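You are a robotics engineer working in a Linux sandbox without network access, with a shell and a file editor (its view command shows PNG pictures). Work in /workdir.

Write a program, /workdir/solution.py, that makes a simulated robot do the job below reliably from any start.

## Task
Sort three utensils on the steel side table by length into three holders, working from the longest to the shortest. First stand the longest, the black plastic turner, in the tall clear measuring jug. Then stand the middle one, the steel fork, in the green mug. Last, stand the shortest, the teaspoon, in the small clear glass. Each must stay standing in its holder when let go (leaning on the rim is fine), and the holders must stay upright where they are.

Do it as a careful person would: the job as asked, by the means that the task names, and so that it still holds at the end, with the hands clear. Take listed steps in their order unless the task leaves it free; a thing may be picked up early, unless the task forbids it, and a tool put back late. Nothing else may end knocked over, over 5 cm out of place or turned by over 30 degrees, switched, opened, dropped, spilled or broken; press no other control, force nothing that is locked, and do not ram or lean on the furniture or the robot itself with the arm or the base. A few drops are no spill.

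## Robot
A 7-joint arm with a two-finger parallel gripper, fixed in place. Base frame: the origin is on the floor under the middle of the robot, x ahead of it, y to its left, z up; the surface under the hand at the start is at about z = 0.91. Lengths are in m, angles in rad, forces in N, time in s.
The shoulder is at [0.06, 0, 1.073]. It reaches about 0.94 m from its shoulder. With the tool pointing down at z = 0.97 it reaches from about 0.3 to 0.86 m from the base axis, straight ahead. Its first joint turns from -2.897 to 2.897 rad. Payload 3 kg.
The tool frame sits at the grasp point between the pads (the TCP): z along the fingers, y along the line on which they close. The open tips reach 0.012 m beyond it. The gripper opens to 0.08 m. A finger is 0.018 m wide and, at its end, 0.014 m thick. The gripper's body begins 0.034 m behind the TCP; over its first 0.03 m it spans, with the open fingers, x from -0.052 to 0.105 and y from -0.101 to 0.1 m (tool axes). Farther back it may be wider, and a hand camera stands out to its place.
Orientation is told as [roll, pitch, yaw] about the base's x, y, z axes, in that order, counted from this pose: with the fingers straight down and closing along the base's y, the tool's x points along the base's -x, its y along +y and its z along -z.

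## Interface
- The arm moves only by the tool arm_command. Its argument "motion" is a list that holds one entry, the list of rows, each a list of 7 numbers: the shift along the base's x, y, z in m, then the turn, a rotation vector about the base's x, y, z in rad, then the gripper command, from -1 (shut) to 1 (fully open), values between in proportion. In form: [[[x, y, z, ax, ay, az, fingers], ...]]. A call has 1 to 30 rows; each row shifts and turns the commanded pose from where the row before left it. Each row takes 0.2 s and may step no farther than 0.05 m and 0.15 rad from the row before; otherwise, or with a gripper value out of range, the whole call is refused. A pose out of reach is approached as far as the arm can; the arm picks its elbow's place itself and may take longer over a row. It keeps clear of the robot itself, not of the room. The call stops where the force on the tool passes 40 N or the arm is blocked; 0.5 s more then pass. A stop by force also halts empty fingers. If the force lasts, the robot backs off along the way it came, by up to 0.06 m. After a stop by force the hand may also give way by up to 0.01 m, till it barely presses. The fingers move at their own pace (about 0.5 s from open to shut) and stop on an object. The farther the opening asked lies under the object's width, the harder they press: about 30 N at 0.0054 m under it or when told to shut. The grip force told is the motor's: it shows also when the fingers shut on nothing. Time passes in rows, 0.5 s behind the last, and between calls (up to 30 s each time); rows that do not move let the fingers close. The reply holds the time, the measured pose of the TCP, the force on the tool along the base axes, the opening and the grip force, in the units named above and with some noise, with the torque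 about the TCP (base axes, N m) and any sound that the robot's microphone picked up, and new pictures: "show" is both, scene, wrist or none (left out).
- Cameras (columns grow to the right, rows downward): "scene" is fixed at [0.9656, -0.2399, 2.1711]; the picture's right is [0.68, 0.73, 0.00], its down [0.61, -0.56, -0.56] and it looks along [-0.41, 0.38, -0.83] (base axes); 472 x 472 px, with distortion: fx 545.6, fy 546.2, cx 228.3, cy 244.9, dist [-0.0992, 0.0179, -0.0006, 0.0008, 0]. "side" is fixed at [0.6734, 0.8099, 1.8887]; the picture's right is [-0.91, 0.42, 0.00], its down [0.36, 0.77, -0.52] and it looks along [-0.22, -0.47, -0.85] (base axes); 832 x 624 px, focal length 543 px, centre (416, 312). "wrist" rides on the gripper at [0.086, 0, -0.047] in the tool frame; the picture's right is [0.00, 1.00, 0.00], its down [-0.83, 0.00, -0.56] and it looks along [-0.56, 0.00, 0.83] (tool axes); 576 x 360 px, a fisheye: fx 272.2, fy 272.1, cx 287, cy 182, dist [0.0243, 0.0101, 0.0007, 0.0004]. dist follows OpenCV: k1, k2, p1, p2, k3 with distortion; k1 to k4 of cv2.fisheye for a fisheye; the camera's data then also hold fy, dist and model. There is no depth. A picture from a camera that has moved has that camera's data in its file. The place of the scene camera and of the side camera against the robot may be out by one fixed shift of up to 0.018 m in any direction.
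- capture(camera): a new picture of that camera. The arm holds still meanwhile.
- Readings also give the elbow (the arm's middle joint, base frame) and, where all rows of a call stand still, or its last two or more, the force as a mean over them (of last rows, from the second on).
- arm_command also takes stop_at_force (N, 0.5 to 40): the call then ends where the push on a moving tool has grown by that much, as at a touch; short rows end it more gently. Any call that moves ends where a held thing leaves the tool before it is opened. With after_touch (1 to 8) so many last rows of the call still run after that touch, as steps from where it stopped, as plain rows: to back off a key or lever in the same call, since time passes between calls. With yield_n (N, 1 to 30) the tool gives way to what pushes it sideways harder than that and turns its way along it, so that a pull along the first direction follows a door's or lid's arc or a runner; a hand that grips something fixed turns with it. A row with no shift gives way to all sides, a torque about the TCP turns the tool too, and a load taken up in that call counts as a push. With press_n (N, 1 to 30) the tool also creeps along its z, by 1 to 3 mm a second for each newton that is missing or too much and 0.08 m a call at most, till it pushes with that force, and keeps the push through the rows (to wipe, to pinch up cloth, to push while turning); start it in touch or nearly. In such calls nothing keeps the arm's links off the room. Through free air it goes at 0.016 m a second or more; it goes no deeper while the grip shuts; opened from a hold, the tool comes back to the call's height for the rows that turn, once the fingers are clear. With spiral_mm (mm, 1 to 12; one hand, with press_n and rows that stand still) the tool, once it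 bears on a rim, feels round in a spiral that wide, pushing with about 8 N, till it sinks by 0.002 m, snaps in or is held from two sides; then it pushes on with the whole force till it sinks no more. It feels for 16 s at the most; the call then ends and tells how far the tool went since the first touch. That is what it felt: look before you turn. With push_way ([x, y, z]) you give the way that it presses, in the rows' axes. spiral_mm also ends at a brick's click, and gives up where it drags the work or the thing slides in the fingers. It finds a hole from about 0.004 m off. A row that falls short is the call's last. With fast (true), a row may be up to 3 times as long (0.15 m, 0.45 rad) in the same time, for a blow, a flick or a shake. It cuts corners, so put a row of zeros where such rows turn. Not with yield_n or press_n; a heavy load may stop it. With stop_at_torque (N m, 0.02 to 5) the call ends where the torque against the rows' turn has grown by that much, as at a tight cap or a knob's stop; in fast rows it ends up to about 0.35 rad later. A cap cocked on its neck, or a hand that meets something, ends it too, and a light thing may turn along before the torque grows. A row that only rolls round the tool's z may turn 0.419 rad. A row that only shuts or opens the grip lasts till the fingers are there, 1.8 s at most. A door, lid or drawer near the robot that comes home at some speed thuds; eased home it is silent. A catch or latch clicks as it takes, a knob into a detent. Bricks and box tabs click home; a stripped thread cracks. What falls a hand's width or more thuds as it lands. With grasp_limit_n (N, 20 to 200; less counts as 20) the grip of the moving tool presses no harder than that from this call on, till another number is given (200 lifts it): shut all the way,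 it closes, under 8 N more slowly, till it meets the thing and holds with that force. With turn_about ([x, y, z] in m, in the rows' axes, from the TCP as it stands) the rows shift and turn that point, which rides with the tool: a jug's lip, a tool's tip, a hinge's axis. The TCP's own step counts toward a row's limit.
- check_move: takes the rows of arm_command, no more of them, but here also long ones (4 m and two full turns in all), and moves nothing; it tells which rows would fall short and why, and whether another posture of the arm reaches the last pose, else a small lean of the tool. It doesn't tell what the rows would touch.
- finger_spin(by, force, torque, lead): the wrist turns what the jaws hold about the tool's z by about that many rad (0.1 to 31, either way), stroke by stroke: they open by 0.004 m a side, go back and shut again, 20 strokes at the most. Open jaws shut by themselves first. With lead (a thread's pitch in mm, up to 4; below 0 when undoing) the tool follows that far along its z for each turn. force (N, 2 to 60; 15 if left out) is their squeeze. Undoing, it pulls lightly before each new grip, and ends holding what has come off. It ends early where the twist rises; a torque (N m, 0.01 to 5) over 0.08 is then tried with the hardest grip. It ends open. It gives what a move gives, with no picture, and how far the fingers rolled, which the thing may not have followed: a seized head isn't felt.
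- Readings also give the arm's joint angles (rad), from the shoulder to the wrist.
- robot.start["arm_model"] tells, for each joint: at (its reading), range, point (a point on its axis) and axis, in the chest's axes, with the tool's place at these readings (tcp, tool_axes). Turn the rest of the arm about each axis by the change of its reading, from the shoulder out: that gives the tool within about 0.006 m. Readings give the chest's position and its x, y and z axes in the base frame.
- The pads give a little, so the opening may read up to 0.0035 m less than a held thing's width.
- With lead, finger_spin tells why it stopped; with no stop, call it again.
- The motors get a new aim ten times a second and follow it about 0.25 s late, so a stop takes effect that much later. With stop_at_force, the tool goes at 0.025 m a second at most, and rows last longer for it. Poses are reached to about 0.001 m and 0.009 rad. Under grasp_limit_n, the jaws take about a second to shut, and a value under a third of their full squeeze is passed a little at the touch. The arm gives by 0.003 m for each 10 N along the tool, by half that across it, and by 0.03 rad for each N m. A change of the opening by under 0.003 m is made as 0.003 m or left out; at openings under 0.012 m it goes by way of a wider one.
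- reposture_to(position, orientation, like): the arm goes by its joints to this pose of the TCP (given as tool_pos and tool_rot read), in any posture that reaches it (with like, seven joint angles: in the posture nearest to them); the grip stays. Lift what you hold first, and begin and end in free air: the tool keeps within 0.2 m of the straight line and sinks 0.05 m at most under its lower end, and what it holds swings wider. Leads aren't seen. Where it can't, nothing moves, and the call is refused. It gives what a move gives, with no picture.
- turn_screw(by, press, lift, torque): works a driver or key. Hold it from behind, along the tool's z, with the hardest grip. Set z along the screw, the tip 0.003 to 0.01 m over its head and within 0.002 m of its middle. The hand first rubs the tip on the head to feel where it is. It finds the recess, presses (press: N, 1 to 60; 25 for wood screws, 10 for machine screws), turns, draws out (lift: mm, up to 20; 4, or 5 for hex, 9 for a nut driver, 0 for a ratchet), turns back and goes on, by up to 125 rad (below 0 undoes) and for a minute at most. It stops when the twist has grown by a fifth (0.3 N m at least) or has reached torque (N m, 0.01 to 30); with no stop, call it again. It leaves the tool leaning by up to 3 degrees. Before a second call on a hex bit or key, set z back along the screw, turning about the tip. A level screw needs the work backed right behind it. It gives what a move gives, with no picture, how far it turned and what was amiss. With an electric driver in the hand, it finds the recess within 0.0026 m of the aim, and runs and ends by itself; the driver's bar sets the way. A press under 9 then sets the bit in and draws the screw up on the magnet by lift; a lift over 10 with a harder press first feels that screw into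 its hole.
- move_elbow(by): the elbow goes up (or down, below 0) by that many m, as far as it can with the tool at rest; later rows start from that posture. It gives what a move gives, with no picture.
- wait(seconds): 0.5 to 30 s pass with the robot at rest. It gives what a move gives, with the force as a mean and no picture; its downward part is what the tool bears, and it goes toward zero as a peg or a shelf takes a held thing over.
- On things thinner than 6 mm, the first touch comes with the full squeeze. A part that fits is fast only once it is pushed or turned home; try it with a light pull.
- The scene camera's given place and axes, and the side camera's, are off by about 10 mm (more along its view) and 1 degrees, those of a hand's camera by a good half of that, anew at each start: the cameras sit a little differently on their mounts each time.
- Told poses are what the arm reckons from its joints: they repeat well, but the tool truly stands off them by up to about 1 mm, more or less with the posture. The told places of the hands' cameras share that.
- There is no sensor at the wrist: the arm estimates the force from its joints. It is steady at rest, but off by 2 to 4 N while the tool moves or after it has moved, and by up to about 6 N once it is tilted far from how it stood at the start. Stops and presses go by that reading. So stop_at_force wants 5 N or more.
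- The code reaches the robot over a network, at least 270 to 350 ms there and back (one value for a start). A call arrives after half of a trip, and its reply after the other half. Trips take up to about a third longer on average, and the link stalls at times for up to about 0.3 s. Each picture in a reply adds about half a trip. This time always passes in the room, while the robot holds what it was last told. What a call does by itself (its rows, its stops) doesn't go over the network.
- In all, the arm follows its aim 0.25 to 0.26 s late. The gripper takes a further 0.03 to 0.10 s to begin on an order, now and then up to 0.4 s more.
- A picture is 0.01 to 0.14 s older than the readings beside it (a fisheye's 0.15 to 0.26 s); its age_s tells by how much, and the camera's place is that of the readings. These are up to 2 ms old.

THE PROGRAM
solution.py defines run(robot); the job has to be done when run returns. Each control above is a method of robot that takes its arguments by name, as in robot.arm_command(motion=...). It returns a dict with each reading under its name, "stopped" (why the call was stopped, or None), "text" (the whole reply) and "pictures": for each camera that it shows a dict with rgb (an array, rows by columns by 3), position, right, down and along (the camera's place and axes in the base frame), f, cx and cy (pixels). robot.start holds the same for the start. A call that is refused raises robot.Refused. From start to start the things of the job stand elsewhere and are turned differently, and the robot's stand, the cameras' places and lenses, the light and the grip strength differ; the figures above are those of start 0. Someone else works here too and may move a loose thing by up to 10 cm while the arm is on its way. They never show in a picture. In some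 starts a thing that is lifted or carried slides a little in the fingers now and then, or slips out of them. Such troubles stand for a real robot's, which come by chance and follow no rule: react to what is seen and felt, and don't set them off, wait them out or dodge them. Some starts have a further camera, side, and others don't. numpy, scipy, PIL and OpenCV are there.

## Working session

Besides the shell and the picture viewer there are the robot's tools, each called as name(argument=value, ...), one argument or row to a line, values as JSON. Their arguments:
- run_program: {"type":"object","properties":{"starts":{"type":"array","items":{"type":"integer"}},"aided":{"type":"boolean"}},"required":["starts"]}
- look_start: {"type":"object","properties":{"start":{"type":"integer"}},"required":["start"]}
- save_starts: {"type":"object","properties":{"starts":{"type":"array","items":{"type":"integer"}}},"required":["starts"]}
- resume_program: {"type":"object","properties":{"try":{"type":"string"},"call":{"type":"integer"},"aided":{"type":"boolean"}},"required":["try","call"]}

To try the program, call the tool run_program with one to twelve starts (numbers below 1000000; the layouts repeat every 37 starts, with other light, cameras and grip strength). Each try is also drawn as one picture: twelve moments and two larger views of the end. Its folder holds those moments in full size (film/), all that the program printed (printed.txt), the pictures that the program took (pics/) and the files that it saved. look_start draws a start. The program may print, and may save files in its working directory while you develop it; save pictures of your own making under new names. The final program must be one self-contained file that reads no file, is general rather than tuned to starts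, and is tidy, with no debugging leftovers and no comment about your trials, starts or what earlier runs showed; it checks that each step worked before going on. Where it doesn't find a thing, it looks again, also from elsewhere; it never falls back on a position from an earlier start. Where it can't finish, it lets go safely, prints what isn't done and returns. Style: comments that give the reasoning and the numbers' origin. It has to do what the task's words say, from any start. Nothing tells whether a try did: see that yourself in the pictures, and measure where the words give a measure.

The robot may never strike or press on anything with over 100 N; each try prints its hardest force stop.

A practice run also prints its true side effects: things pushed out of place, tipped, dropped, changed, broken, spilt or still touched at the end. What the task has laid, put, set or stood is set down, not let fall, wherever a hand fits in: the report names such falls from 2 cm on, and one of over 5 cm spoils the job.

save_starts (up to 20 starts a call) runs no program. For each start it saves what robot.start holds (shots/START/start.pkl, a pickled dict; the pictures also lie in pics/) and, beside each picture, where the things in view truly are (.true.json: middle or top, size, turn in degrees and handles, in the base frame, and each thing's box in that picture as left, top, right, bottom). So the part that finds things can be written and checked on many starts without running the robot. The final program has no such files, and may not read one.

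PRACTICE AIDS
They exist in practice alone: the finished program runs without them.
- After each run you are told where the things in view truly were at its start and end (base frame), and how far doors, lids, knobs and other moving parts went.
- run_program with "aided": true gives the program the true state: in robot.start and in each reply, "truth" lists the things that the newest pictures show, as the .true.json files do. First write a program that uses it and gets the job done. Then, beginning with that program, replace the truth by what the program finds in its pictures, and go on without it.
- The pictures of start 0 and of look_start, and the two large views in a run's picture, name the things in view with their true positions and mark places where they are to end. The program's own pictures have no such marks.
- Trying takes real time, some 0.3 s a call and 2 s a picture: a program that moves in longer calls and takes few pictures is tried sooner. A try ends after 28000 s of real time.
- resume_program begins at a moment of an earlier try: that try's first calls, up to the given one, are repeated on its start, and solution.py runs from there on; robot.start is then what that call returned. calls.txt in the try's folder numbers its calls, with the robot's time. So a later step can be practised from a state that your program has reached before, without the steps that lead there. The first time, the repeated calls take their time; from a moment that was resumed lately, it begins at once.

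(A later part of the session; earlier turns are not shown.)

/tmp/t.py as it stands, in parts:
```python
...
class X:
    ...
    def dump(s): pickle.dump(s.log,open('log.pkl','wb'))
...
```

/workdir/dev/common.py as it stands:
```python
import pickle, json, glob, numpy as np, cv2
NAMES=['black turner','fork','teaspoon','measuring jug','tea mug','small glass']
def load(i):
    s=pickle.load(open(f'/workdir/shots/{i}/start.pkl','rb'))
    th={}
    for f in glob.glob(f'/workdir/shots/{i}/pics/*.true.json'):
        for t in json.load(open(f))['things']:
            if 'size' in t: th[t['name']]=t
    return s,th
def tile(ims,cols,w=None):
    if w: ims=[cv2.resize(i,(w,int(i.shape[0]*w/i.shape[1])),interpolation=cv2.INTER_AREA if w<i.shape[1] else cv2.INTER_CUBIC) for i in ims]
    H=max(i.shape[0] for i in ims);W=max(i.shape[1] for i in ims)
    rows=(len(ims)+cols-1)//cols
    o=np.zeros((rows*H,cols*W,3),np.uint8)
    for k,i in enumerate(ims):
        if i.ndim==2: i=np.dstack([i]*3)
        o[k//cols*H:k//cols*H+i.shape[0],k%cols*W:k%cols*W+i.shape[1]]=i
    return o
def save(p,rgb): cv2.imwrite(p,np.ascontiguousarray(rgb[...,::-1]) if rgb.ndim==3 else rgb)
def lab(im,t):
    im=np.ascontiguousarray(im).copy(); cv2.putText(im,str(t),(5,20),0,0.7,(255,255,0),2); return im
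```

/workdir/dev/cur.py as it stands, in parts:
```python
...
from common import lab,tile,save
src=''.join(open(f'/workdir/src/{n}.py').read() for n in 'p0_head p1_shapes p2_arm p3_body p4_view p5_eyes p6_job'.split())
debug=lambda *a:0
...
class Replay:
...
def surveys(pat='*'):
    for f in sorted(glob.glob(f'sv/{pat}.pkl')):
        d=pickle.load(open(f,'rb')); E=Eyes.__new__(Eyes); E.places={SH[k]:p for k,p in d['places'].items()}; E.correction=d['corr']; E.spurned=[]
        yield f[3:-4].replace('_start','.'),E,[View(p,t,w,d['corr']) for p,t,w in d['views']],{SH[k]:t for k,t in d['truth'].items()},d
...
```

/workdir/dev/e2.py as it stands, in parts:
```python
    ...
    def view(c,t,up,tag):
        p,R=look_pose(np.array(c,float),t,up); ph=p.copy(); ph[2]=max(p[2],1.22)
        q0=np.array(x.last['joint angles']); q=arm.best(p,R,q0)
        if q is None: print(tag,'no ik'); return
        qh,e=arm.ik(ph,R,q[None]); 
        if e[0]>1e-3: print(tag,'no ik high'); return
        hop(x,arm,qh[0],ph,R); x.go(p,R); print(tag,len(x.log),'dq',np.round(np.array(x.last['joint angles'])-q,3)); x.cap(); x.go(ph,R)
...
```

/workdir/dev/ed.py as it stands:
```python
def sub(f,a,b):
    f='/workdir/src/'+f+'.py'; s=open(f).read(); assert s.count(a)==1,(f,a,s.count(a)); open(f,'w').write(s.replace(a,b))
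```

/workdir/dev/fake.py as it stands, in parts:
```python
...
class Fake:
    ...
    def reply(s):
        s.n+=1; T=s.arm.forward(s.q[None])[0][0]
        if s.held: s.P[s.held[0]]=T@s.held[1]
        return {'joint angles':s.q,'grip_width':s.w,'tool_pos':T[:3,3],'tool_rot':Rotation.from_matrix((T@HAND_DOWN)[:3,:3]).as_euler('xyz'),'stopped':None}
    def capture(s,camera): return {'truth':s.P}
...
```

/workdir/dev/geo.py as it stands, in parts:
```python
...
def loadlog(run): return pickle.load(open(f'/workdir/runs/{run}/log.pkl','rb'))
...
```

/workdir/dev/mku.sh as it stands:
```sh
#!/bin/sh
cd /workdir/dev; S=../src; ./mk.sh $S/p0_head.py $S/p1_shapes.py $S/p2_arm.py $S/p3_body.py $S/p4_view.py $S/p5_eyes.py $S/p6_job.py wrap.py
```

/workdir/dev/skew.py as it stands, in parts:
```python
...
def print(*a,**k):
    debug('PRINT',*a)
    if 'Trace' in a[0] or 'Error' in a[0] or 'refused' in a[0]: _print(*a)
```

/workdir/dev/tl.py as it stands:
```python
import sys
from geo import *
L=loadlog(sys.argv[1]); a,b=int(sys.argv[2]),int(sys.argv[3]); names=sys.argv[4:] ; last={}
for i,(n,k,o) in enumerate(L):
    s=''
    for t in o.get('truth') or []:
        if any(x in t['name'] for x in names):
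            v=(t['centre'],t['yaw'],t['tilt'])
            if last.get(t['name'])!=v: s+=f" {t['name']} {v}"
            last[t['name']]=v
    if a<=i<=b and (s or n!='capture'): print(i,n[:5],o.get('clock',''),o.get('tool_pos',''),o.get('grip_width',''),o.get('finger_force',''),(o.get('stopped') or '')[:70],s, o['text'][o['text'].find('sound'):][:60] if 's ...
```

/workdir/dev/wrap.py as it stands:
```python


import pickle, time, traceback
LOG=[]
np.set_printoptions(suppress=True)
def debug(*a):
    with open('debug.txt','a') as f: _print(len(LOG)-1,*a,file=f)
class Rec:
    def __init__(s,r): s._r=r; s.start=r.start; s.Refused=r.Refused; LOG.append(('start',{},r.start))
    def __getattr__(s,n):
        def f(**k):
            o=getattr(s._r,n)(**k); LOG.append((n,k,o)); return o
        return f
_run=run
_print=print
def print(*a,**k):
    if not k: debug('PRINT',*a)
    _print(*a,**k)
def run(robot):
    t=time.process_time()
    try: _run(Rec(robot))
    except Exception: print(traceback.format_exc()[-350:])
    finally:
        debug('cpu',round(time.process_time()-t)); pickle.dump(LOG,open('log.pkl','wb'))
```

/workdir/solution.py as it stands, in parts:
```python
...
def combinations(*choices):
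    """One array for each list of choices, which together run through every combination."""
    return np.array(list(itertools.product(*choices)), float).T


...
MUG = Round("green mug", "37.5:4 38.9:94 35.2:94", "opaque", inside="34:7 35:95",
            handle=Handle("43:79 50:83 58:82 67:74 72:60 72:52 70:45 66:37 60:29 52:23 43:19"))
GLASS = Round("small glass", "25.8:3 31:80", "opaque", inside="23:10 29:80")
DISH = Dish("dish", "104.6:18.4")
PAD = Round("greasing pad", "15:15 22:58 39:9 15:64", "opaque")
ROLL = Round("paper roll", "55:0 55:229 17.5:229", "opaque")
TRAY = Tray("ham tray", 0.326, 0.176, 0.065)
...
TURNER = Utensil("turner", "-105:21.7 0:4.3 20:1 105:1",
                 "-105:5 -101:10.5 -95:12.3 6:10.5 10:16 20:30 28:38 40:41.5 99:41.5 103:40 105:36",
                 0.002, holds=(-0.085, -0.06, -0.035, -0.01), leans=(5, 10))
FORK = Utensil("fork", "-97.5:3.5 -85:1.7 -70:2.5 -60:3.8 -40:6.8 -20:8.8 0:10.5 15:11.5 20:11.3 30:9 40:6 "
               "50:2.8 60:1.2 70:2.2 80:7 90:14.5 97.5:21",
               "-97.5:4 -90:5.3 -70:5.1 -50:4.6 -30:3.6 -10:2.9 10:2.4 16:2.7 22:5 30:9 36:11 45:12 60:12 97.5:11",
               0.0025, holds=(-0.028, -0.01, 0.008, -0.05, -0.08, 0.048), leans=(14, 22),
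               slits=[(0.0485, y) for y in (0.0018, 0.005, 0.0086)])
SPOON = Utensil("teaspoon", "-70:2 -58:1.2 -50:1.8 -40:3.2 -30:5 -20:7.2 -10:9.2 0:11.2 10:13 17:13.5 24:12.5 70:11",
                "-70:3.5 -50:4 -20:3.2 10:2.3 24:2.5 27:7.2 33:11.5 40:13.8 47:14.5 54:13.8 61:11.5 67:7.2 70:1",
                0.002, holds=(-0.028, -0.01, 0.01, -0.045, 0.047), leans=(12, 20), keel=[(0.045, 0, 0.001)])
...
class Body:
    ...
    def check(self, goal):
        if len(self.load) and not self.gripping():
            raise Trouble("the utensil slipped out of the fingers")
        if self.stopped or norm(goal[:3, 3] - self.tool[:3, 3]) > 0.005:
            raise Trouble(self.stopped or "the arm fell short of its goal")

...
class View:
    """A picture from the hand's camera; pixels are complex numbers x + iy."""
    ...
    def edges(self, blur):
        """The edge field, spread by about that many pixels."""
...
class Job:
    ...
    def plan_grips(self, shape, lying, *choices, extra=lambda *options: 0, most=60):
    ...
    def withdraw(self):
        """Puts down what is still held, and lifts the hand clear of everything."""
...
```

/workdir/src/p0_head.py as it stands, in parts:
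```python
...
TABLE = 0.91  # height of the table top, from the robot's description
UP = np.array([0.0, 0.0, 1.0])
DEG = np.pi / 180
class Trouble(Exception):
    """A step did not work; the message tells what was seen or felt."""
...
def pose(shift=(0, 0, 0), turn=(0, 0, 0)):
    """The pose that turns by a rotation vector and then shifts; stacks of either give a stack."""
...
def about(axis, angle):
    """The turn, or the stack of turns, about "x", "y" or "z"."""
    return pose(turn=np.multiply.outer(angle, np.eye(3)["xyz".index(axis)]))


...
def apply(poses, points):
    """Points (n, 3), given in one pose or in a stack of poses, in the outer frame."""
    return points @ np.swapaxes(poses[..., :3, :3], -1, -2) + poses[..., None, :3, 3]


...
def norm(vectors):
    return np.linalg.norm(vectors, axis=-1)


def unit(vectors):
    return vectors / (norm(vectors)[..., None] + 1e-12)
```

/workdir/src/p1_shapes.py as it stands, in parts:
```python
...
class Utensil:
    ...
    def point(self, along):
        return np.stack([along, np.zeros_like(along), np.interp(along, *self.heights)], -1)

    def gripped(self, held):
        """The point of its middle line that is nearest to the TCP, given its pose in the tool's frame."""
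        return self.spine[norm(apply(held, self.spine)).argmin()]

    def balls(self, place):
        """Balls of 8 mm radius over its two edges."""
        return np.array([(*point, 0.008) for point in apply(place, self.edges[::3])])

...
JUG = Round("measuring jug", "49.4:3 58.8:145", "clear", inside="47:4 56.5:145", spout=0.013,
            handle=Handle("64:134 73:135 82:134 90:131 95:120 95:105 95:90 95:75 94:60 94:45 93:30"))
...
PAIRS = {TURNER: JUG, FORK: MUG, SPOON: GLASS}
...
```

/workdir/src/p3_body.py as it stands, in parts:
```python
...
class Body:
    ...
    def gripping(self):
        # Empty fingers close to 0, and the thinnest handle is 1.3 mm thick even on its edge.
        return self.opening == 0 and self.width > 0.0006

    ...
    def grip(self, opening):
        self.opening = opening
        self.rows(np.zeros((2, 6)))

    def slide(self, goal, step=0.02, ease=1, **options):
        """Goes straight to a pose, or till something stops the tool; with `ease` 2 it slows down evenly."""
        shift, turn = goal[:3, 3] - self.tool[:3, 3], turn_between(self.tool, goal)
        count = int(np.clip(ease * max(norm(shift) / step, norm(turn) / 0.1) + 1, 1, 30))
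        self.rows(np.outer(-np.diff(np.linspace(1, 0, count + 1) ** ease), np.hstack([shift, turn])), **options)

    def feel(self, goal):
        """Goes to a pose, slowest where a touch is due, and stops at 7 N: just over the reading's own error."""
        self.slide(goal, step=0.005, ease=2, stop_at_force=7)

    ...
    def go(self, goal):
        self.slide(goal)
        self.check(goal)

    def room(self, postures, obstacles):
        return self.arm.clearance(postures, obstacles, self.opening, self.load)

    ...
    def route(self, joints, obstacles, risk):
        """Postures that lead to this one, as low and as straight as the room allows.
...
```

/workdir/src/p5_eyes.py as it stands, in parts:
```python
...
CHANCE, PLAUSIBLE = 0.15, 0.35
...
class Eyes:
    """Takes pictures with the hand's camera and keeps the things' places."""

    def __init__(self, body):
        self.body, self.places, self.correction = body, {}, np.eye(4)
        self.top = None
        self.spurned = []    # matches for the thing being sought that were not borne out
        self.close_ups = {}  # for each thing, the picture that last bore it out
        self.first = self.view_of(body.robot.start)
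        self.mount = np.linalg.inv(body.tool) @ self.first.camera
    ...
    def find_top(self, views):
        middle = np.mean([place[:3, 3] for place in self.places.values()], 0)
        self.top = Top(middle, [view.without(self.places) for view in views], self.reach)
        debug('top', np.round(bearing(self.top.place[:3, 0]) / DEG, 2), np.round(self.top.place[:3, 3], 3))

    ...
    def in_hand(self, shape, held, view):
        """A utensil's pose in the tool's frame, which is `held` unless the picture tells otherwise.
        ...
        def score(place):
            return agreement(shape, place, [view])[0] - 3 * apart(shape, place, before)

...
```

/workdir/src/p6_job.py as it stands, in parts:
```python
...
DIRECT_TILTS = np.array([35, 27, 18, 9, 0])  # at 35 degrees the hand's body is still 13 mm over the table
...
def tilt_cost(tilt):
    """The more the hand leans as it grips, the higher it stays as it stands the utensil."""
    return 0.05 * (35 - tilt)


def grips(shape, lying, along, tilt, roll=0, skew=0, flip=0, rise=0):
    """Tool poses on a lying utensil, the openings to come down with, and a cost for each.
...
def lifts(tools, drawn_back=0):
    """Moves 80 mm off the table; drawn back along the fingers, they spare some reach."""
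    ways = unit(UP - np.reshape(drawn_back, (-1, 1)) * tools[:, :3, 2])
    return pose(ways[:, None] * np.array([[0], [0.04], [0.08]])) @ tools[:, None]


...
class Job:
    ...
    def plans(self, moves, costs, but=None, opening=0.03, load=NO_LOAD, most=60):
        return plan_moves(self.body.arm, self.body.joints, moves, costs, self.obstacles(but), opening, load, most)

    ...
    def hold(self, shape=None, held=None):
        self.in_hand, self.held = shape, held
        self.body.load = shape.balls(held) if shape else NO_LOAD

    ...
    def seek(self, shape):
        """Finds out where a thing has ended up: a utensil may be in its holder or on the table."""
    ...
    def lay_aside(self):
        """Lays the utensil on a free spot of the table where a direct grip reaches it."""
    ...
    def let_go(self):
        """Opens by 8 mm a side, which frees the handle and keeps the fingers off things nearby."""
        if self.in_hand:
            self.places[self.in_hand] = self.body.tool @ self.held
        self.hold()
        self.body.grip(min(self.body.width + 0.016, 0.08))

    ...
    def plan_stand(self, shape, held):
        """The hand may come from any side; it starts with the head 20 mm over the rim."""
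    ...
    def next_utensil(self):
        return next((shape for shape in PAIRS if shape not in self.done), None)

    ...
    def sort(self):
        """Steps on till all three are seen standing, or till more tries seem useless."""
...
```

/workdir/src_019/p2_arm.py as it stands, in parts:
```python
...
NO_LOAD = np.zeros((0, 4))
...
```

```bash
cd /workdir/dev; cp -r ../src ../src_023; python - <<'E'
from ed import sub
sub('p0_head','''    """The arm has not moved, because no route to its goal is clear."""
''','''    """The arm has not moved, because no route to its goal is clear."""


class Askew(Trouble):
    """The utensil is still held, but may have swung down to any angle."""
''')
sub('p1_shapes','''    def blocks(self, place):
        return [(x, y, half + 0.003, z + 0.004)''','''    def far_end(self, held):
        return max(apply(held, self.corners), key=norm)

    def swept(self, held):
        """Balls over all the places to which its far end can swing down: up to plumb, and a little beyond."""
        axis = unit(np.cross(self.far_end(held), [0, 0, 1]))  # the tool's z pointed down as it gripped
        return np.vstack([self.balls(pose(turn=angle * DEG * axis) @ held) for angle in np.linspace(0, 100, 7)])

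    def blocks(self, place):
        return [(x, y, half + 0.003, z + 0.004)''')
sub('p3_body','''        self.load = NO_LOAD
''','''        self.load, self.load_width = NO_LOAD, 0   # balls over what is held, and the opening that it took
''')
sub('p3_body','''            raise Trouble("the utensil slipped out of the fingers")
''','''            raise Trouble("the utensil slipped out of the fingers")
        # Each handle is under half as thick as it is wide, and a small slide along it changes little.
        if self.width < 0.6 * self.load_width:
            raise Askew("the utensil has rolled in the fingers")
''')
sub('p3_body','''    def go(self, goal):
        self.slide(goal)
''','''    def go(self, goal, **options):
        self.slide(goal, **options)
''')
sub('p3_body','''        tools[-1] = goal
        while at < len(route) - 1:
            to = at + 1
            while to < len(route) - 1 and np.abs(route[to + 1] - route[at]).max() < 0.7:
''','''        tools[-1] = goal
        # A load is checked every 70 mm: if it swings down, it then goes 40 mm at most past the route's room.
        stride = 0.07 if len(self.load) else np.inf
        while at < len(route) - 1:
            to = at + 1
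            while (to < len(route) - 1 and np.abs(route[to + 1] - route[at]).max() < 0.7
                   and norm((tools[to + 1] - tools[at])[:3, 3]) < stride):
''')
sub('p5_eyes','''        return np.linalg.inv(view.tool) @ place if score(place) > max(kept + 0.05, 2 * CHANCE) else held
''','''        if max(kept, score(place)) < 2 * CHANCE:
            raise Askew(f"the {shape.name} does not show where the fingers took it")
        return np.linalg.inv(view.tool) @ place if score(place) > kept + 0.05 else held
''')
sub('p6_job','''def standing_tool(shape, held, lean):''','''def trails(tools, far_end):
    """Moves to these poses, told backward, with a utensil whose far end may hang down at any angle.

    The hand starts with that end raised by 30 degrees and backs in at a slope of about 1 in 2.  So
    the end trails on the table without jamming, while the utensil swings level between the pads.
    """
    way, moves = tools[:, :3, :3] @ far_end * [1, 1, 0], []
    for ahead, up, lean in ((0, 0, 0), (0, 0.2, 0), (0, 0.5, 15), (0.6, 0.85, 22), (1.2, 1.2, 30)):
        moves.append(pose(turn=lean * DEG * unit(np.cross(way, UP))) @ tools)
        moves[-1][:, :3, 3] = tools[:, :3, 3] + ahead * way + up * norm(far_end) * UP
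    return np.stack(moves, 1)


def standing_tool(shape, held, lean):''')
sub('p6_job','''        self.in_hand, self.held = None, None  # a utensil, and its pose in the tool's frame
''','''        self.in_hand, self.held = None, None  # a utensil, and its pose in the tool's frame
        self.dangling = False                 # whether it may have swung down from that pose
''')
sub('p6_job','''    def hold(self, shape=None, held=None):
        self.in_hand, self.held = shape, held
        self.body.load = shape.balls(held) if shape else NO_LOAD

    def on_edge(self):
        """Whether the held utensil has rolled, so that the fingers have it by its faces."""
        return self.body.width < self.in_hand.thickness + 0.001
''','''    def hold(self, shape=None, held=None, dangling=False):
        self.in_hand, self.held, self.dangling = shape, held, dangling
        self.body.load, self.body.load_width = NO_LOAD, 0
        if shape:
            self.body.load, self.body.load_width = (shape.swept if dangling else shape.balls)(held), self.body.width

    def flat_width(self):
        """The held utensil's width, edge to edge, at the fingers."""
        return 2 * np.interp(self.in_hand.gripped(self.held)[0], *self.in_hand.halves)

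    def on_edge(self):
        """Whether the held utensil has rolled, so that the fingers have it by its faces."""
        return self.body.width < 0.6 * self.flat_width()
''')
sub('p6_job','''        lays = lifts(spots @ np.linalg.inv(self.held))
''','''        lays = spots @ np.linalg.inv(self.held)
        lays = trails(lays, shape.far_end(self.held)) if self.dangling else lifts(lays)
''')
sub('p6_job','''        down, _, above = plans[0].tools
        debug('lay',''','''        down, *way_down, _ = plans[0].tools
        debug('lay',''')
sub('p6_job','''        self.body.go(pose(0.025 * UP) @ down)
        self.body.feel(down)
''','''        for tool in reversed(way_down):
            self.body.go(tool, stop_at_force=15)  # enough to swing it between the pads
        self.body.feel(down)
''')
sub('p6_job','''        if self.on_edge():
            self.lost.add(shape)  # it may tip over to either side''','''        if self.dangling or self.on_edge():
            self.lost.add(shape)  # it may tip over to either side''')
sub('p6_job','''        self.places[shape] = spot
        self.body.go(above)
''','''        self.places[shape] = spot
        self.body.go(pose(0.08 * UP) @ down)
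''')
sub('p6_job','''        if self.in_hand:
            self.places[self.in_hand] = self.body.tool @ self.held
        self.hold()
        self.body.grip(min(self.body.width + 0.016, 0.08))
''','''        width = self.body.width
        if self.in_hand:
            self.places[self.in_hand], width = self.body.tool @ self.held, max(width, self.flat_width())
        self.hold()
        self.body.grip(min(width + 0.016, 0.08))
''')
sub('p6_job','''        elif self.lost:
            self.seek(''','''        elif self.dangling:
            self.lay_aside()
        elif self.lost:
            self.seek(''')
sub('p6_job','''    def back_off(self):
        """After trouble: gets clear, and doubts the place of the thing that was next to be reached."""
        shape = self.in_hand or self.next_utensil()
        if self.body.gripping():
            self.lost.add(PAIRS[shape])
        else:
            self.let_go()
            self.lost.add(shape)
''','''    def rise(self, height):
        """Goes straight up till the TCP is that high over the table."""
        self.body.slide(pose(max(0, TABLE + height - self.body.tool[2, 3]) * UP) @ self.body.tool)

    def back_off(self, trouble):
        """After trouble: gets clear, and doubts the place of the thing that was next to be reached."""
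        shape = self.in_hand or self.next_utensil()
        if not self.body.gripping():
            self.let_go()
            self.lost.add(shape)
        elif self.dangling or isinstance(trouble, Askew):
            self.hold(shape, self.held, dangling=True)
            self.rise(JUG.top + 1.2 * norm(shape.far_end(self.held)))  # it may hang into the tallest holder
        else:
            self.lost.add(PAIRS[shape])
''')
sub('p6_job','''                self.back_off()
''','''                self.back_off(trouble)
''')
sub('p6_job','''        self.body.slide(pose(max(0, TABLE + 0.3 - self.body.tool[2, 3]) * UP) @ self.body.tool)
''','''        self.rise(0.3)
''')
E
cat > t60.py <<'E'
# does a dangling lay find a plan, in every surveyed layout, for each utensil and several grips?
from cur import *
start=loadlog('024_start223')[0][2]
class R: pass
R.start=start
class Stop(Exception): pass
n=0; bad=[]; t0=time.time(); cost=[]
for name,E,V,T,d in list(surveys())[int(sys.argv[1])::int(sys.argv[2])]:
    J=Job(R); J.places.update({k:v for k,v in E.places.items()}); J.overview=V; J.eyes.correction=E.correction
    J.eyes.find_top(V)
    for sh in PAIRS:
        if sh in T: J.places[sh]=pose((*T[sh]['centre'][:2],0))@about('z',(T[sh]['yaw']+180)*DEG)@sh.rests[0]
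    for sh in PAIRS:
        for tilt,flip in ((35,0),(-12,1)):
            tools,_,_=grips(sh,sh.rests[0],np.array([sh.holds[0]]),tilt,0,0,flip)
            J.body.width=.003; J.hold(sh,np.linalg.inv(tools[0])@sh.rests[0],True)
            def arrive(plan): cost.append(plan.cost); raise Stop
            J.arrive=arrive; n+=1
            try: J.lay_aside()
            except Stop: pass
            except Trouble as e: bad.append((name,sh.name,tilt))
print(n,bad,np.percentile(cost,[50,90,100]),(time.time()-t0)/n)
E
export OMP_NUM_THREADS=1; ls sv | wc -l; (timeout 550 python t60.py 0 4 > o0.txt 2>&1 &) ; timeout 550 python t60.py 2 4; sleep 15; cat o0.txt
```

```text
42
60 [] [1.812 2.37  3.66 ] 8.2588103334109
```

```bash
cd /workdir/dev; cat o0.txt; sed -n 34,52p ../src/p5_eyes.py; export OMP_NUM_THREADS=1; cat > t61.py <<'E'
import re
s=open('cur.py').read().replace('/workdir/src/','/workdir/src_023/'); exec(s)
r=Replay('024_start223'); J=Job(r)
shots=[]
old=Eyes.view_of
def view_of(self,reply):
    v=old(self,reply); v.pic=reply['pictures']['wrist']; return v
Eyes.view_of=view_of
J=Job(r)
class Stop(BaseException): pass
oh=Job.hold
def hold(self,shape=None,held=None):
    oh(self,shape,held)
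    if shape and r.i>65: raise Stop
Job.hold=hold
try: J.sort()
except Stop: pass
print(r.i, {k.name:p[:3,3] for k,p in J.places.items()})
pickle.dump(dict(places={k.name:p for k,p in J.places.items()},corr=J.eyes.correction,views=[(v.pic,v.tool,v.width) for v in J.overview],held=J.held),open('/workdir/dev/st223.pkl','wb'))
E
timeout 560 python t61.py
```

```text
class Eyes:
    """Takes pictures with the hand's camera and keeps the things' places."""

    def __init__(self, body):
        self.body, self.places, self.correction = body, {}, np.eye(4)
        self.top = None
        self.spurned = []    # matches for the thing being sought that were not borne out
        self.close_ups = {}  # for each thing, the picture that last bore it out
        self.first = self.view_of(body.robot.start)
        self.mount = np.linalg.inv(body.tool) @ self.first.camera
        shoulder = body.arm.shoulder[:2]
        self.reach = shoulder - (0.3, 1), shoulder + 1.05  # corners of all that the arm can touch in front

    def view_of(self, reply):
        return View(reply["pictures"]["wrist"], self.body.tool, self.body.width, self.correction)

    def look(self):
        return self.view_of(self.body.robot.capture(camera="wrist"))

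70 {'green mug': array([0.53 , 0.211, 0.91 ]), 'dish': array([0.207, 0.371, 0.91 ]), 'measuring jug': array([0.476, 0.017, 0.91 ]), 'small glass': array([0.322, 0.52 , 0.91 ]), 'paper roll': array([1.012, 0.238, 0.91 ]), 'ham tray': array([0.071, 0.589, 0.91 ]), 'greasing pad': array([0.402, 0.757, 0.91 ]), 'turner': array([0.472, 0.489, 0.91 ]), 'fork': array([0.722, 0.206, 0.91 ]), 'teaspoon': array([0.763, 0.419, 0.91 ])}
```

```bash
cd /workdir/dev; ./mku.sh; python - <<'E'
import pickle,numpy as np,base64,zlib
d=pickle.load(open('st223.pkl','rb'))
s=open('/workdir/solution.py').read()
s+='''
def _run(robot):
    d=pickle.load(open('/workdir/dev/st223.pkl','rb'))
    SH={x.name:x for x in (JUG,MUG,GLASS,DISH,PAD,ROLL,TRAY,TURNER,FORK,SPOON)}
    robot.start=dict(robot.start,pictures=robot.capture(camera='wrist')['pictures'])
    job=Job(robot); job.places.update({SH[k]:p for k,p in d['places'].items()}); job.eyes.correction=d['corr']
    job.overview=[View(p,t,w,d['corr']) for p,t,w in d['views']]; job.eyes.find_top(job.overview)
    job.body.opening=0; job.hold(TURNER,d['held']); job.body.load_width=0.025
    try: job.body.check(job.body.tool)
    except Trouble as t: print('Trouble:',t); job.back_off(t)
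    job.sort(); job.withdraw(); print([x.name for x in job.done])
'''
open('/workdir/solution.py','w').write(s)
E
```

```text
(no output)
```

resume_program(
  try="023_start223",
  call=72,
  aided=true,
)

```text
start 223: the program ran to its end; ended at 1529 s after 614 calls; force stops 0; side effects: none; picture: runs/028_start223/film.png
truly, at the start (base frame, m): black turner middle [0.222, 0.323, 0.932], turned -85.0 degrees; measuring jug middle [0.473, 0.031, 0.982], turned 103.0 degrees; fork middle [0.723, 0.206, 0.921], turned -123.0 degrees; tea mug middle [0.548, 0.21, 0.957], turned 0.0 degrees; teaspoon middle [0.764, 0.419, 0.917], turned -129.0 degrees; small glass middle [0.322, 0.522, 0.95], turned 117.0 degrees
truly, at the end (base frame, m): black turner middle [0.583, 0.434, 0.912], turned -60.0 degrees; measuring jug middle [0.473, 0.031, 0.982], turned 103.0 degrees; fork middle [0.723, 0.206, 0.921], turned -123.0 degrees; tea mug middle [0.548, 0.21, 0.957], turned 0.0 degrees; teaspoon middle [0.764, 0.419, 0.917], turned -129.0 degrees; small glass middle [0.322, 0.522, 0.95], turned 117.0 degrees
Trouble: the utensil has rolled in the fingers
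Trouble: the utensil slipped out of the fingers.
Trouble: the utensil slipped out of the fingers.
Trouble: the utensil slipped out of the fingers.
Trouble: the utensil slipped out of the fingers.
[]
```

```bash
cd /workdir/runs/028_start223; grep -E "pick|shut|lay|laid|PRINT|down|stand|search" debug.txt | cut -c1-120 | head -40; cd ../../dev; python tl.py 028_start223 0 32 turner | cut -c1-150
```

```text
1 PRINT Trouble: the utensil has rolled in the fingers
2 lay 349 100 1.52
12 laid stopped in row 9: the force on the tool changed by as much as was asked; the commanded pose now lies on the row'
19 search turner [0.557 0.502 0.922] [  0.89 884.53] [3.12, 3.64, 1.83, 1.81]
21 search turner [0.557 0.502 0.922] [   0.9  1349.51] [3.45, 4.07, 1.66, 2.01]
21 pick turner 127 3.58 [[0.098, -0.0, 0.995], [-0.061, 0.0, 0.006]]
30 down None [-0.1  0.4  0.2]
31 shut 0.0235
32 lay 346 117 0.58
36 laid None [ 0.4  0.2 -0. ]
38 pick turner 127 3.26 [[0.098, -0.0, 0.995], [-0.061, 0.0, 0.006]]
44 down None [0.6 0.3 0.1]
45 shut 0.0235
46 lay 346 117 0.55
49 laid None [-0.1  0.3  0.4]
51 pick turner 127 3.26 [[0.098, 0.0, 0.995], [-0.061, 0.0, 0.006]]
57 down None [ 0.2 -0.  -0.4]
58 shut 0.0235
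59 PRINT Trouble: the utensil slipped out of the fingers.
66 search turner [0.582 0.436 0.922] [  0.85 849.62] [2.73, 3.39, 1.39, 2.08]
68 search turner [0.582 0.436 0.922] [   0.86 1269.92] [3.13, 3.79, 2.45, 3.59]
68 pick turner 127 3.35 [[0.098, 0.0, 0.995], [-0.061, 0.0, 0.006]]
74 down None [-0.4  0.5  0.3]
75 shut 0.0235
76 PRINT Trouble: the utensil slipped out of the fingers.
83 search turner [0.583 0.433 0.922] [  0.87 892.73] [3.5, 3.56, 1.86, 1.81]
85 search turner [0.583 0.433 0.922] [   0.88 1342.54] [3.84, 3.95, 2.1, 2.03]
85 pick turner 127 3.36 [[0.098, 0.0, 0.995], [-0.061, -0.0, 0.006]]
91 down None [-0.1  0.4  0.4]
92 shut 0.0235
93 PRINT Trouble: the utensil slipped out of the fingers.
100 search turner [0.583 0.428 0.922] [  0.87 894.26] [3.49, 3.56, 1.67, 1.85]
102 search turner [0.582 0.428 0.922] [   0.88 1343.46] [3.89, 3.97, 2.2, 2.06]
102 pick turner 127 3.36 [[0.098, -0.0, 0.995], [-0.061, 0.0, 0.006]]
108 down None [-0.6  0.  -0.3]
109 shut 0.0235
110 lay 346 117 0.57
113 laid None [ 0.7 -0.1  0.1]
115 pick turner 126 3.26 [[0.098, 0.0, 0.995], [-0.061, 0.0, 0.006]]
121 down None [ 0.4 -0.2 -0.3]
0 start 194.6 [0.4547, 0.2821, 1.1125] 0.0053 43.1   black turner ([0.492, 0.282, 1.017], -154.0, 65) 
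2 arm_c 207.2 [0.4547, 0.2821, 1.2839] 0.0053 43.7   black turner ([0.492, 0.282, 1.188], -154.0, 65) 
3 repos 214.8 [0.4547, 0.3424, 1.2599] 0.0053 43.6   black turner ([0.478, 0.353, 1.16], -128.0, 71) 
4 repos 216.1 [0.456, 0.4017, 1.2359] 0.0053 43.8   black turner ([0.464, 0.424, 1.136], -100.0, 75) 
5 repos 218.2 [0.4578, 0.4594, 1.2118] 0.0053 44.0   black turner ([0.451, 0.492, 1.115], -82.0, 79) 
6 repos 219.5 [0.4583, 0.519, 1.1888] 0.0053 43.4   black turner ([0.439, 0.563, 1.098], -72.0, 82) 
7 repos 220.8 [0.4583, 0.5771, 1.1651] 0.0053 44.2   black turner ([0.427, 0.633, 1.085], -67.0, 85) 
8 repos 222.1 [0.4594, 0.5971, 1.1569] 0.0053 44.7   black turner ([0.424, 0.656, 1.081], -65.0, 86) 
9 arm_c 228.2 [0.5243, 0.5045, 1.0898] 0.0053 44.0   black turner ([0.493, 0.559, 1.009], -66.0, 84) 
10 arm_c 234.3 [0.5884, 0.4119, 1.0234] 0.0053 44.1   black turner ([0.544, 0.487, 0.978], -65.0, 87) 
11 arm_c 237.4 [0.5896, 0.411, 0.9665] 0.005 43.8   black turner ([0.543, 0.49, 0.951], -64.0, 91) 
12 arm_c 240.0 [0.5897, 0.4122, 0.9415] 0.005 44.1 stopped in row 9: the force on the tool changed by as much as was aske  black turner ([0.543, 0.491
13 arm_c 241.4 [0.5897, 0.4121, 0.9413] 0.0401 0.1   black turner ([0.547, 0.494, 0.941], -66.0, 101) 
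14 arm_c 243.1 [0.5892, 0.4117, 1.0077] 0.0401 0.0   black turner ([0.557, 0.5, 0.912], -70.0, 174) 
15 repos 245.4 [0.5237, 0.4605, 1.1291] 0.0401 0.0   
16 repos 246.6 [0.5085, 0.4717, 1.1561] 0.0401 0.0   
18 repos 250.6 [0.5081, 0.4896, 1.1563] 0.0401 0.1   
20 repos 254.1 [0.5205, 0.5112, 1.1485] 0.0401 0.0   
22 arm_c 259.1 [0.5204, 0.5111, 1.1484] 0.0372 0.1   
23 repos 261.3 [0.5362, 0.4927, 1.1068] 0.0372 0.1   
24 repos 263.2 [0.5524, 0.4735, 1.0666] 0.0372 0.0   
25 repos 265.1 [0.5688, 0.4544, 1.0249] 0.0372 0.1   
26 repos 266.6 [0.578, 0.4449, 1.0022] 0.0372 0.1   
28 arm_c 269.5 [0.5756, 0.4447, 0.9476] 0.0372 0.0   
30 arm_c 274.0 [0.5748, 0.4458, 0.9229] 0.0372 0.1   
31 arm_c 275.4 [0.5748, 0.4457, 0.9229] 0.0235 43.8   black turner ([0.556, 0.5, 0.912], -71.0, 174) 
32 arm_c 277.1 [0.5745, 0.4452, 1.0022] 0.0235 44.3   black turner ([0.555, 0.499, 0.991], -71.0, 174) 
```

View /workdir/runs/028_start223/film.png

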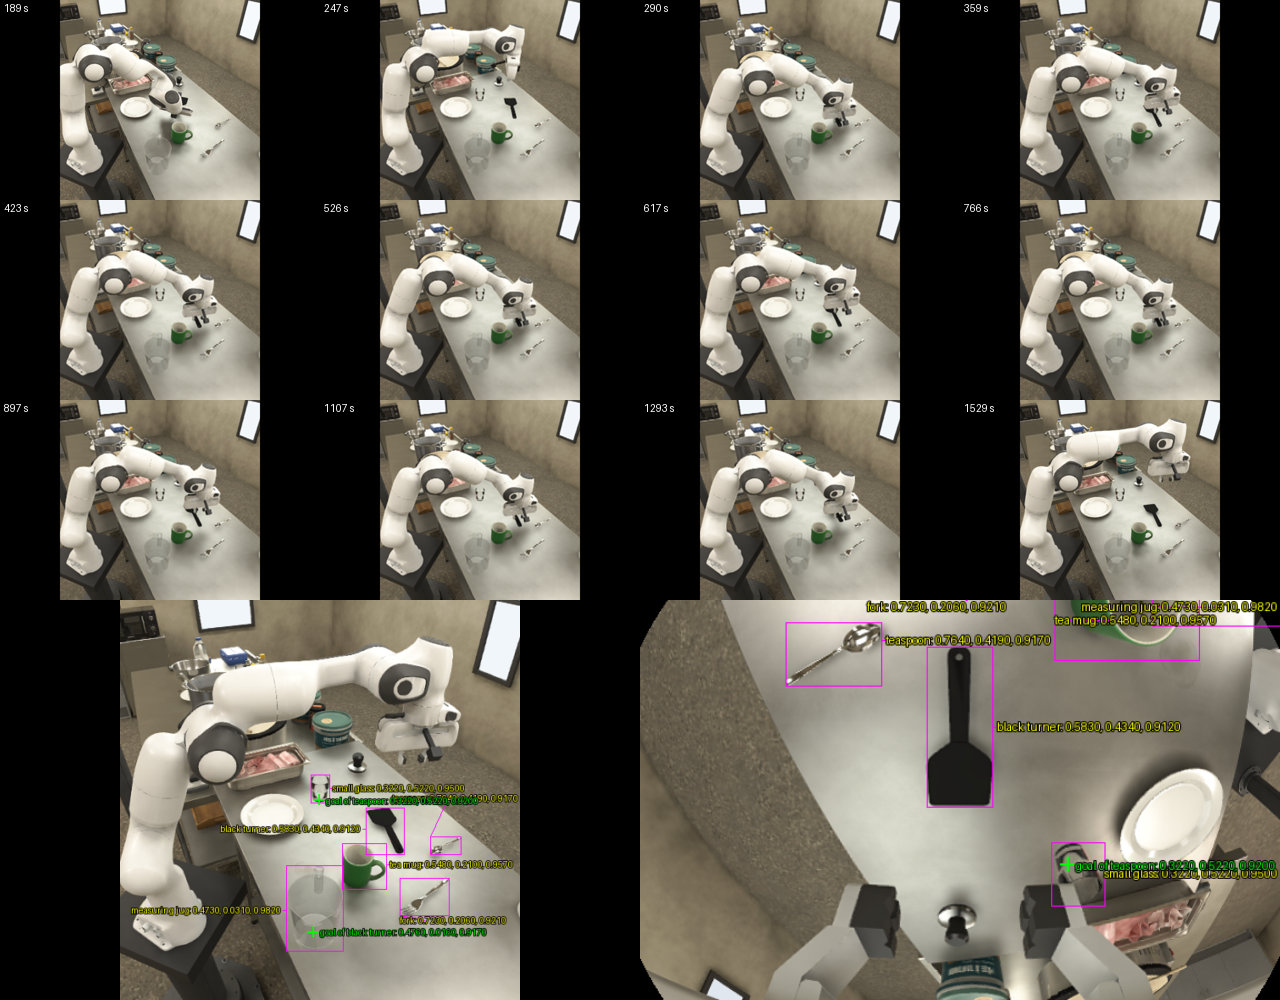

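```bash
cd /workdir/dev; export OMP_NUM_THREADS=1; python - <<'E'
from cur import *
for sh in PAIRS:
    for f,rest in enumerate(sh.rests):
        print(sh.name,'down' if f else 'up', 'spine height mm at holds', np.round(1e3*(apply(rest,sh.point(np.array(sh.holds)))[:,2]-TABLE),1))
        for along in sh.holds[:1]+((-0.078,-0.072) if sh is TURNER else ()):
            t,o,c=grips(sh,rest,along,DIRECT_TILTS)
            print('  ',along,np.round(c+tilt_cost(DIRECT_TILTS),2), 'tcp h',np.round(1e3*(t[:,2,3]-TABLE),1))
            for k in (0,2,4):
                held=np.linalg.inv(t[k])@rest
                st=[standing_tool(sh,held,l) for l in sh.leans[:1]]
                fb=apply(st[0],np.array([(x,y,0.012) for x in(-.009,.009) for y in (-.02,.02)]))
                print('      tilt',DIRECT_TILTS[k],'held00 %.2f'%held[0,0],'x %.3f'%np.linalg.inv(held)[0,3],'fingers over rim %.0f'%(1e3*(fb[:,2].min()-PAIRS[sh].top)))
E
```

```text
turner up spine height mm at holds [18.4 14.2 10.1  6. ]
   -0.085 [0.   0.4  0.85 1.3  1.75] tcp h [18.4 18.4 18.4 18.4 18.4]
      tilt 35 held00 0.82 x -0.085 fingers over rim 35
      tilt 18 held00 0.95 x -0.085 fingers over rim 36
      tilt 0 held00 1.00 x -0.085 fingers over rim 39
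   -0.078 [0.   0.4  0.85 1.3  1.75] tcp h [17.2 17.2 17.2 17.2 17.2]
      tilt 35 held00 0.82 x -0.078 fingers over rim 28
      tilt 18 held00 0.95 x -0.078 fingers over rim 29
      tilt 0 held00 1.00 x -0.078 fingers over rim 32
   -0.072 [0.   0.4  0.85 1.3  1.75] tcp h [16.2 16.2 16.2 16.2 16.2]
      tilt 35 held00 0.82 x -0.072 fingers over rim 22
      tilt 18 held00 0.95 x -0.072 fingers over rim 23
      tilt 0 held00 1.00 x -0.072 fingers over rim 26
turner down spine height mm at holds [2.3 4.  5.7 7.4]
   -0.085 [ inf  inf  inf 4.71 2.13] tcp h [15.7 15.5 14.9 14.  12.7]
      tilt 35 held00 0.76 x -0.086 fingers over rim 37
      tilt 18 held00 0.92 x -0.086 fingers over rim 38
      tilt 0 held00 1.00 x -0.086 fingers over rim 41
   -0.078 [ inf  inf  inf 2.73 1.83] tcp h [15.7 15.5 14.9 14.  12.7]
      tilt 35 held00 0.76 x -0.079 fingers over rim 30
      tilt 18 held00 0.92 x -0.079 fingers over rim 31
      tilt 0 held00 1.00 x -0.079 fingers over rim 34
   -0.072 [2.95  inf 3.38 1.99 1.75] tcp h [15.7 15.5 14.9 14.  12.7]
      tilt 35 held00 0.76 x -0.073 fingers over rim 24
      tilt 18 held00 0.92 x -0.073 fingers over rim 25
      tilt 0 held00 1.00 x -0.073 fingers over rim 28
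fork up spine height mm at holds [ 7.7  9.3 10.8  4.9  1.5  3.2]
   -0.028 [0.   0.4  0.85 1.3  1.75] tcp h [15.7 15.5 14.9 14.  12.7]
      tilt 35 held00 0.82 x -0.028 fingers over rim 23
      tilt 18 held00 0.95 x -0.028 fingers over rim 24
      tilt 0 held00 1.00 x -0.028 fingers over rim 27
fork down spine height mm at holds [ 3.   3.   3.2  3.8  4.4 14.3]
   -0.028 [3.35  inf 3.6  2.38 1.75] tcp h [15.7 15.5 14.9 14.  12.7]
      tilt 35 held00 0.87 x -0.027 fingers over rim 25
      tilt 18 held00 0.97 x -0.027 fingers over rim 26
      tilt 0 held00 1.00 x -0.027 fingers over rim 27
teaspoon up spine height mm at holds [ 5.3  9.1 12.9  2.3 11.8]
   -0.028 [0.28 0.59 0.85 1.3  1.75] tcp h [15.7 15.5 14.9 14.  12.7]
      tilt 35 held00 0.82 x -0.028 fingers over rim 14
      tilt 18 held00 0.95 x -0.028 fingers over rim 15
      tilt 0 held00 1.00 x -0.028 fingers over rim 17
teaspoon down spine height mm at holds [11.   6.5  1.8 14.8  1.3]
   -0.028 [0.   0.4  0.85 1.3  1.75] tcp h [15.7 15.5 14.9 14.  12.7]
      tilt 35 held00 0.79 x -0.028 fingers over rim 13
      tilt 18 held00 0.94 x -0.028 fingers over rim 14
      tilt 0 held00 1.00 x -0.028 fingers over rim 15
```

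```bash
cd /workdir/dev; export OMP_NUM_THREADS=1; cat > t62.py <<'E'
from cur import *
start=loadlog('024_start223')[0][2]
class R: pass
R.start=start
res={}
for f in sorted(glob.glob('sv/*.pkl'))[int(sys.argv[1])::2]:
    d=pickle.load(open(f,'rb'))
    J=Job(R); J.places.update({SH[k]:p for k,p in d['places'].items() if SH[k] not in PAIRS}); J.overview=[1]
    if not all(h in J.places for h in PAIRS.values()): continue
    for sh,along in ((TURNER,-.085),(TURNER,-.068),(FORK,-.028),(SPOON,-.028)):
        sh.holds=(along,)+tuple(sh.holds[1:])
        rest=sh.rests[1]; t,o,c=grips(sh,rest,along,DIRECT_TILTS)
        row=[]
        for k in range(5):
            p=J.plan_stand(sh,np.linalg.inv(t[k])@rest); row.append(p.cost if p else np.inf)
        res.setdefault((sh.name,along),[]).append(row)
for k,v in res.items(): v=np.array(v); print(k,len(v),'infeasible',np.isinf(v).sum(0),'median',np.median(v,0))
E
(timeout 500 python t62.py 0 > o0.txt 2>&1 &) ; timeout 500 python t62.py 1; sleep 20; cat o0.txt
```

```text
('turner', -0.085) 21 infeasible [ 0  0  0 21 21] median [0.424 1.159 2.308   inf   inf]
('turner', -0.068) 21 infeasible [ 0  0  0 21 21] median [0.753 1.114 2.189   inf   inf]
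('fork', -0.028) 21 infeasible [0 0 0 0 0] median [0.458 0.552 0.637 1.313 2.743]
('teaspoon', -0.028) 21 infeasible [0 0 0 0 0] median [1.347 1.367 1.434 1.47  1.495]
('turner', -0.085) 21 infeasible [ 0  0  0 21 21] median [0.483 1.144 2.301   inf   inf]
('turner', -0.068) 21 infeasible [ 0  0  0 21 21] median [0.819 1.108 2.18    inf   inf]
('fork', -0.028) 21 infeasible [0 0 0 0 0] median [0.467 0.555 0.634 1.314 2.744]
('teaspoon', -0.028) 21 infeasible [0 0 0 0 0] median [1.331 1.385 1.432 1.429 1.457]
```

```bash
cd /workdir/dev; python - <<'E'
from ed import sub
sub('p1_shapes','''    `heights` and `halves` give x:height and x:half width along it.  `holds` are the places (x)
    where it is gripped, the best first, and `leans` the degrees at which it may be stood.
    `slits` give the start and the y of the tines' edges; `keel` is the underside of a bowl.
    """

    def __init__(self, name, heights, halves, thickness, holds, leans, slits=(), keel=()):
        self.name, self.thickness, self.holds, self.leans = name, thickness, holds, leans
''','''    `heights` and `halves` give x:height and x:half width along it.  `holds` are the places (x)
    where it is gripped to be stood, the best first, at one of the `leans` (degrees); by the
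    `fetches` it can only be laid aside.  `slits` give the start and the y of the tines' edges.
    `keel` is a point off the strip on which it may rest: under a bowl, or on a thick handle.
    """

    def __init__(self, name, heights, halves, thickness, holds, fetches, leans, slits=(), keel=()):
        self.name, self.thickness, self.holds, self.fetches, self.leans = name, thickness, holds, fetches, leans
''')
sub('p1_shapes','''# The first hold leaves the fingers 15 mm or more over the rim when the head stands on the floor.
''','''# The holds leave the fingers 13 mm or more over the rim when the head stands on the floor; the
# turner's second one is for when it lies face down, with its handle's end flat on the table.
''')
sub('p1_shapes','''0.002, holds=(-0.085, -0.06, -0.035, -0.01), leans=(5, 10))''','''0.002, holds=(-0.085, -0.066), fetches=(-0.035, -0.01), leans=(5, 10), keel=[(-0.1, 0, 0.0225)])''')
sub('p1_shapes','''holds=(-0.028, -0.01, 0.008, -0.05, -0.08, 0.048), leans=(14, 22),''','''holds=(-0.028,), fetches=(-0.01, 0.008, -0.05, -0.08, 0.048), leans=(14, 22),''')
sub('p1_shapes','''0.002, holds=(-0.028, -0.01, 0.01, -0.045, 0.047), leans=(12, 20), keel=[(0.045, 0, 0.001)])''','''0.002, holds=(-0.028,), fetches=(-0.01, 0.01, -0.045, 0.047), leans=(12, 20), keel=[(0.045, 0, 0.001)])''')
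sub('p6_job','''def tilt_cost(tilt):
    """The more the hand leans as it grips, the higher it stays as it stands the utensil."""
    return 0.05 * (35 - tilt)
''','''def direct_cost(shape, along, tilt):
    """With the first hold and the greatest tilt, the hand stays highest as it stands the utensil."""
    return 0.05 * (35 - tilt) + 20 * (along - shape.holds[0])
''')
sub('p6_job','''        for plan, opening in self.plan_grips(shape, lying, shape.holds[:1], DIRECT_TILTS,
                                             extra=lambda along, tilt: tilt_cost(tilt))[:6]:
''','''        for plan, opening in self.plan_grips(shape, lying, shape.holds, DIRECT_TILTS,
                                             extra=lambda *options: direct_cost(shape, *options))[:8]:
''')
sub('p6_job','''        if direct and direct[0].cost < 3.5:
            return direct
''','''        # Each time that it has been laid aside, a poorer direct grip will do, lest that go on for ever.
        if direct and direct[0].cost < 3.5 + 0.5 * self.laid.count(shape):
            return direct
''')
sub('p6_job','''            options += self.plan_grips(shape, lying, shape.holds, *map(either_way, angles), (0, 1), rises,
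                                       extra=detour, most=most)[:1]''','''            options += self.plan_grips(shape, lying, shape.holds + shape.fetches, *map(either_way, angles),
                                       (0, 1), rises, extra=detour, most=most)[:1]''')
sub('p6_job','''        tools, _, grip_costs = grips(shape, rest, shape.holds[0], DIRECT_TILTS)
        regrip = np.linalg.inv(rest) @ tools[np.argmin(grip_costs + tilt_cost(DIRECT_TILTS))]
''','''        options = combinations(shape.holds, DIRECT_TILTS)
        tools, _, grip_costs = grips(shape, rest, *options)
        regrip = np.linalg.inv(rest) @ tools[np.argmin(grip_costs + direct_cost(shape, *options))]
''')
sub('p6_job','''        self.places[shape] = spot
''','''        self.places[shape] = spot
        self.laid.append(shape)
''')
sub('p6_job','''        self.misses = []                      # grips''','''        self.laid = []                        # utensils, once for each time that they were laid aside
        self.misses = []                      # grips''')
sub('p6_job','''(np.linalg.inv(held)[0, 3] > shape.holds[0] + 0.012)''','''np.linalg.inv(held)[0, 3] > shape.holds[-1] + 0.012''')
E
grep -n "holds\|tilt_cost" ../src/*.py | cut -c1-140; export OMP_NUM_THREADS=1; python - <<'E'
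from cur import *
for f,rest in enumerate(TURNER.rests):
    o=combinations(TURNER.holds,DIRECT_TILTS); print(np.round(grips(TURNER,rest,*o)[2]+direct_cost(TURNER,*o),2), apply(rest,TURNER.point(np.array(TURNER.holds)))[:,2]-TABLE)
E
./mku.sh; cat > res223.py <<'E'

def _run(robot):
    d=pickle.load(open('/workdir/dev/st223.pkl','rb'))
    SH={x.name:x for x in (JUG,MUG,GLASS,DISH,PAD,ROLL,TRAY,TURNER,FORK,SPOON)}
    robot.start=dict(robot.start,pictures=robot.capture(camera='wrist')['pictures'])
    job=Job(robot); job.places.update({SH[k]:p for k,p in d['places'].items()}); job.eyes.correction=d['corr']
    job.overview=[View(p,t,w,d['corr']) for p,t,w in d['views']]; job.eyes.find_top(job.overview)
    job.body.opening=0; job.hold(TURNER,d['held']); job.body.load_width=0.025
    try: job.body.check(job.body.tool)
    except Trouble as t: print('Trouble:',t); job.back_off(t)
    job.sort(); job.withdraw(); print([x.name for x in job.done])
E
cat res223.py >> ../solution.py
```

```text
../src/p1_shapes.py:115:    `heights` and `halves` give x:height and x:half width along it.  `holds` are the places (x)
../src/p1_shapes.py:121:    def __init__(self, name, heights, halves, thickness, holds, fetches, leans, slits=(), keel=()):
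../src/p1_shapes.py:122:        self.name, self.thickness, self.holds, self.fetches, self.leans = name, thickness, holds, fetches, leans
../src/p1_shapes.py:210:# The holds leave the fingers 13 mm or more over the rim when the head stands on the floor; the
../src/p1_shapes.py:216:                 0.002, holds=(-0.085, -0.066), fetches=(-0.035, -0.01), leans=(5, 10), keel=[(-0.1, 0, 0.0225)])
../src/p1_shapes.py:220:               0.0025, holds=(-0.028,), fetches=(-0.01, 0.008, -0.05, -0.08, 0.048), leans=(14, 22),
../src/p1_shapes.py:224:                0.002, holds=(-0.028,), fetches=(-0.01, 0.01, -0.045, 0.047), leans=(12, 20), keel=[(0.045, 0, 0.001
../src/p2_arm.py:96:        # the straight arm holds it 0.719 m from the shoulder.
../src/p4_view.py:102:        square = np.minimum(angle * angle, 2)  # the lens's polynomial holds only within the picture
../src/p5_eyes.py:30:    """The corners of a square to search in; by default it holds any utensil that covers its middle."""
../src/p6_job.py:21:    return 0.05 * (35 - tilt) + 20 * (along - shape.holds[0])
../src/p6_job.py:39:    # The bite is the pad's area beyond the handle's line: from 40 mm2 on it holds well.
../src/p6_job.py:286:        for plan, opening in self.plan_grips(shape, lying, shape.holds, DIRECT_TILTS,
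../src/p6_job.py:301:            return 3 + 0.005 * np.abs(tilt) + 10 * np.abs(along - shape.holds[0])
../src/p6_job.py:305:            options += self.plan_grips(shape, lying, shape.holds + shape.fetches, *map(either_way, angles),
../src/p6_job.py:363:        options = combinations(shape.holds, DIRECT_TILTS)
../src/p6_job.py:401:        if held[0, 0] < 0.5 or np.linalg.inv(held)[0, 3] > shape.holds[-1] + 0.012:
[0.   0.4  0.85 1.3  1.75 0.38 0.78 1.23 1.68 2.13] [0.018 0.015]
[2.38 3.13 2.59 1.65 1.75 1.1  1.51 1.65 1.68 2.13] [0.004 0.005]
```

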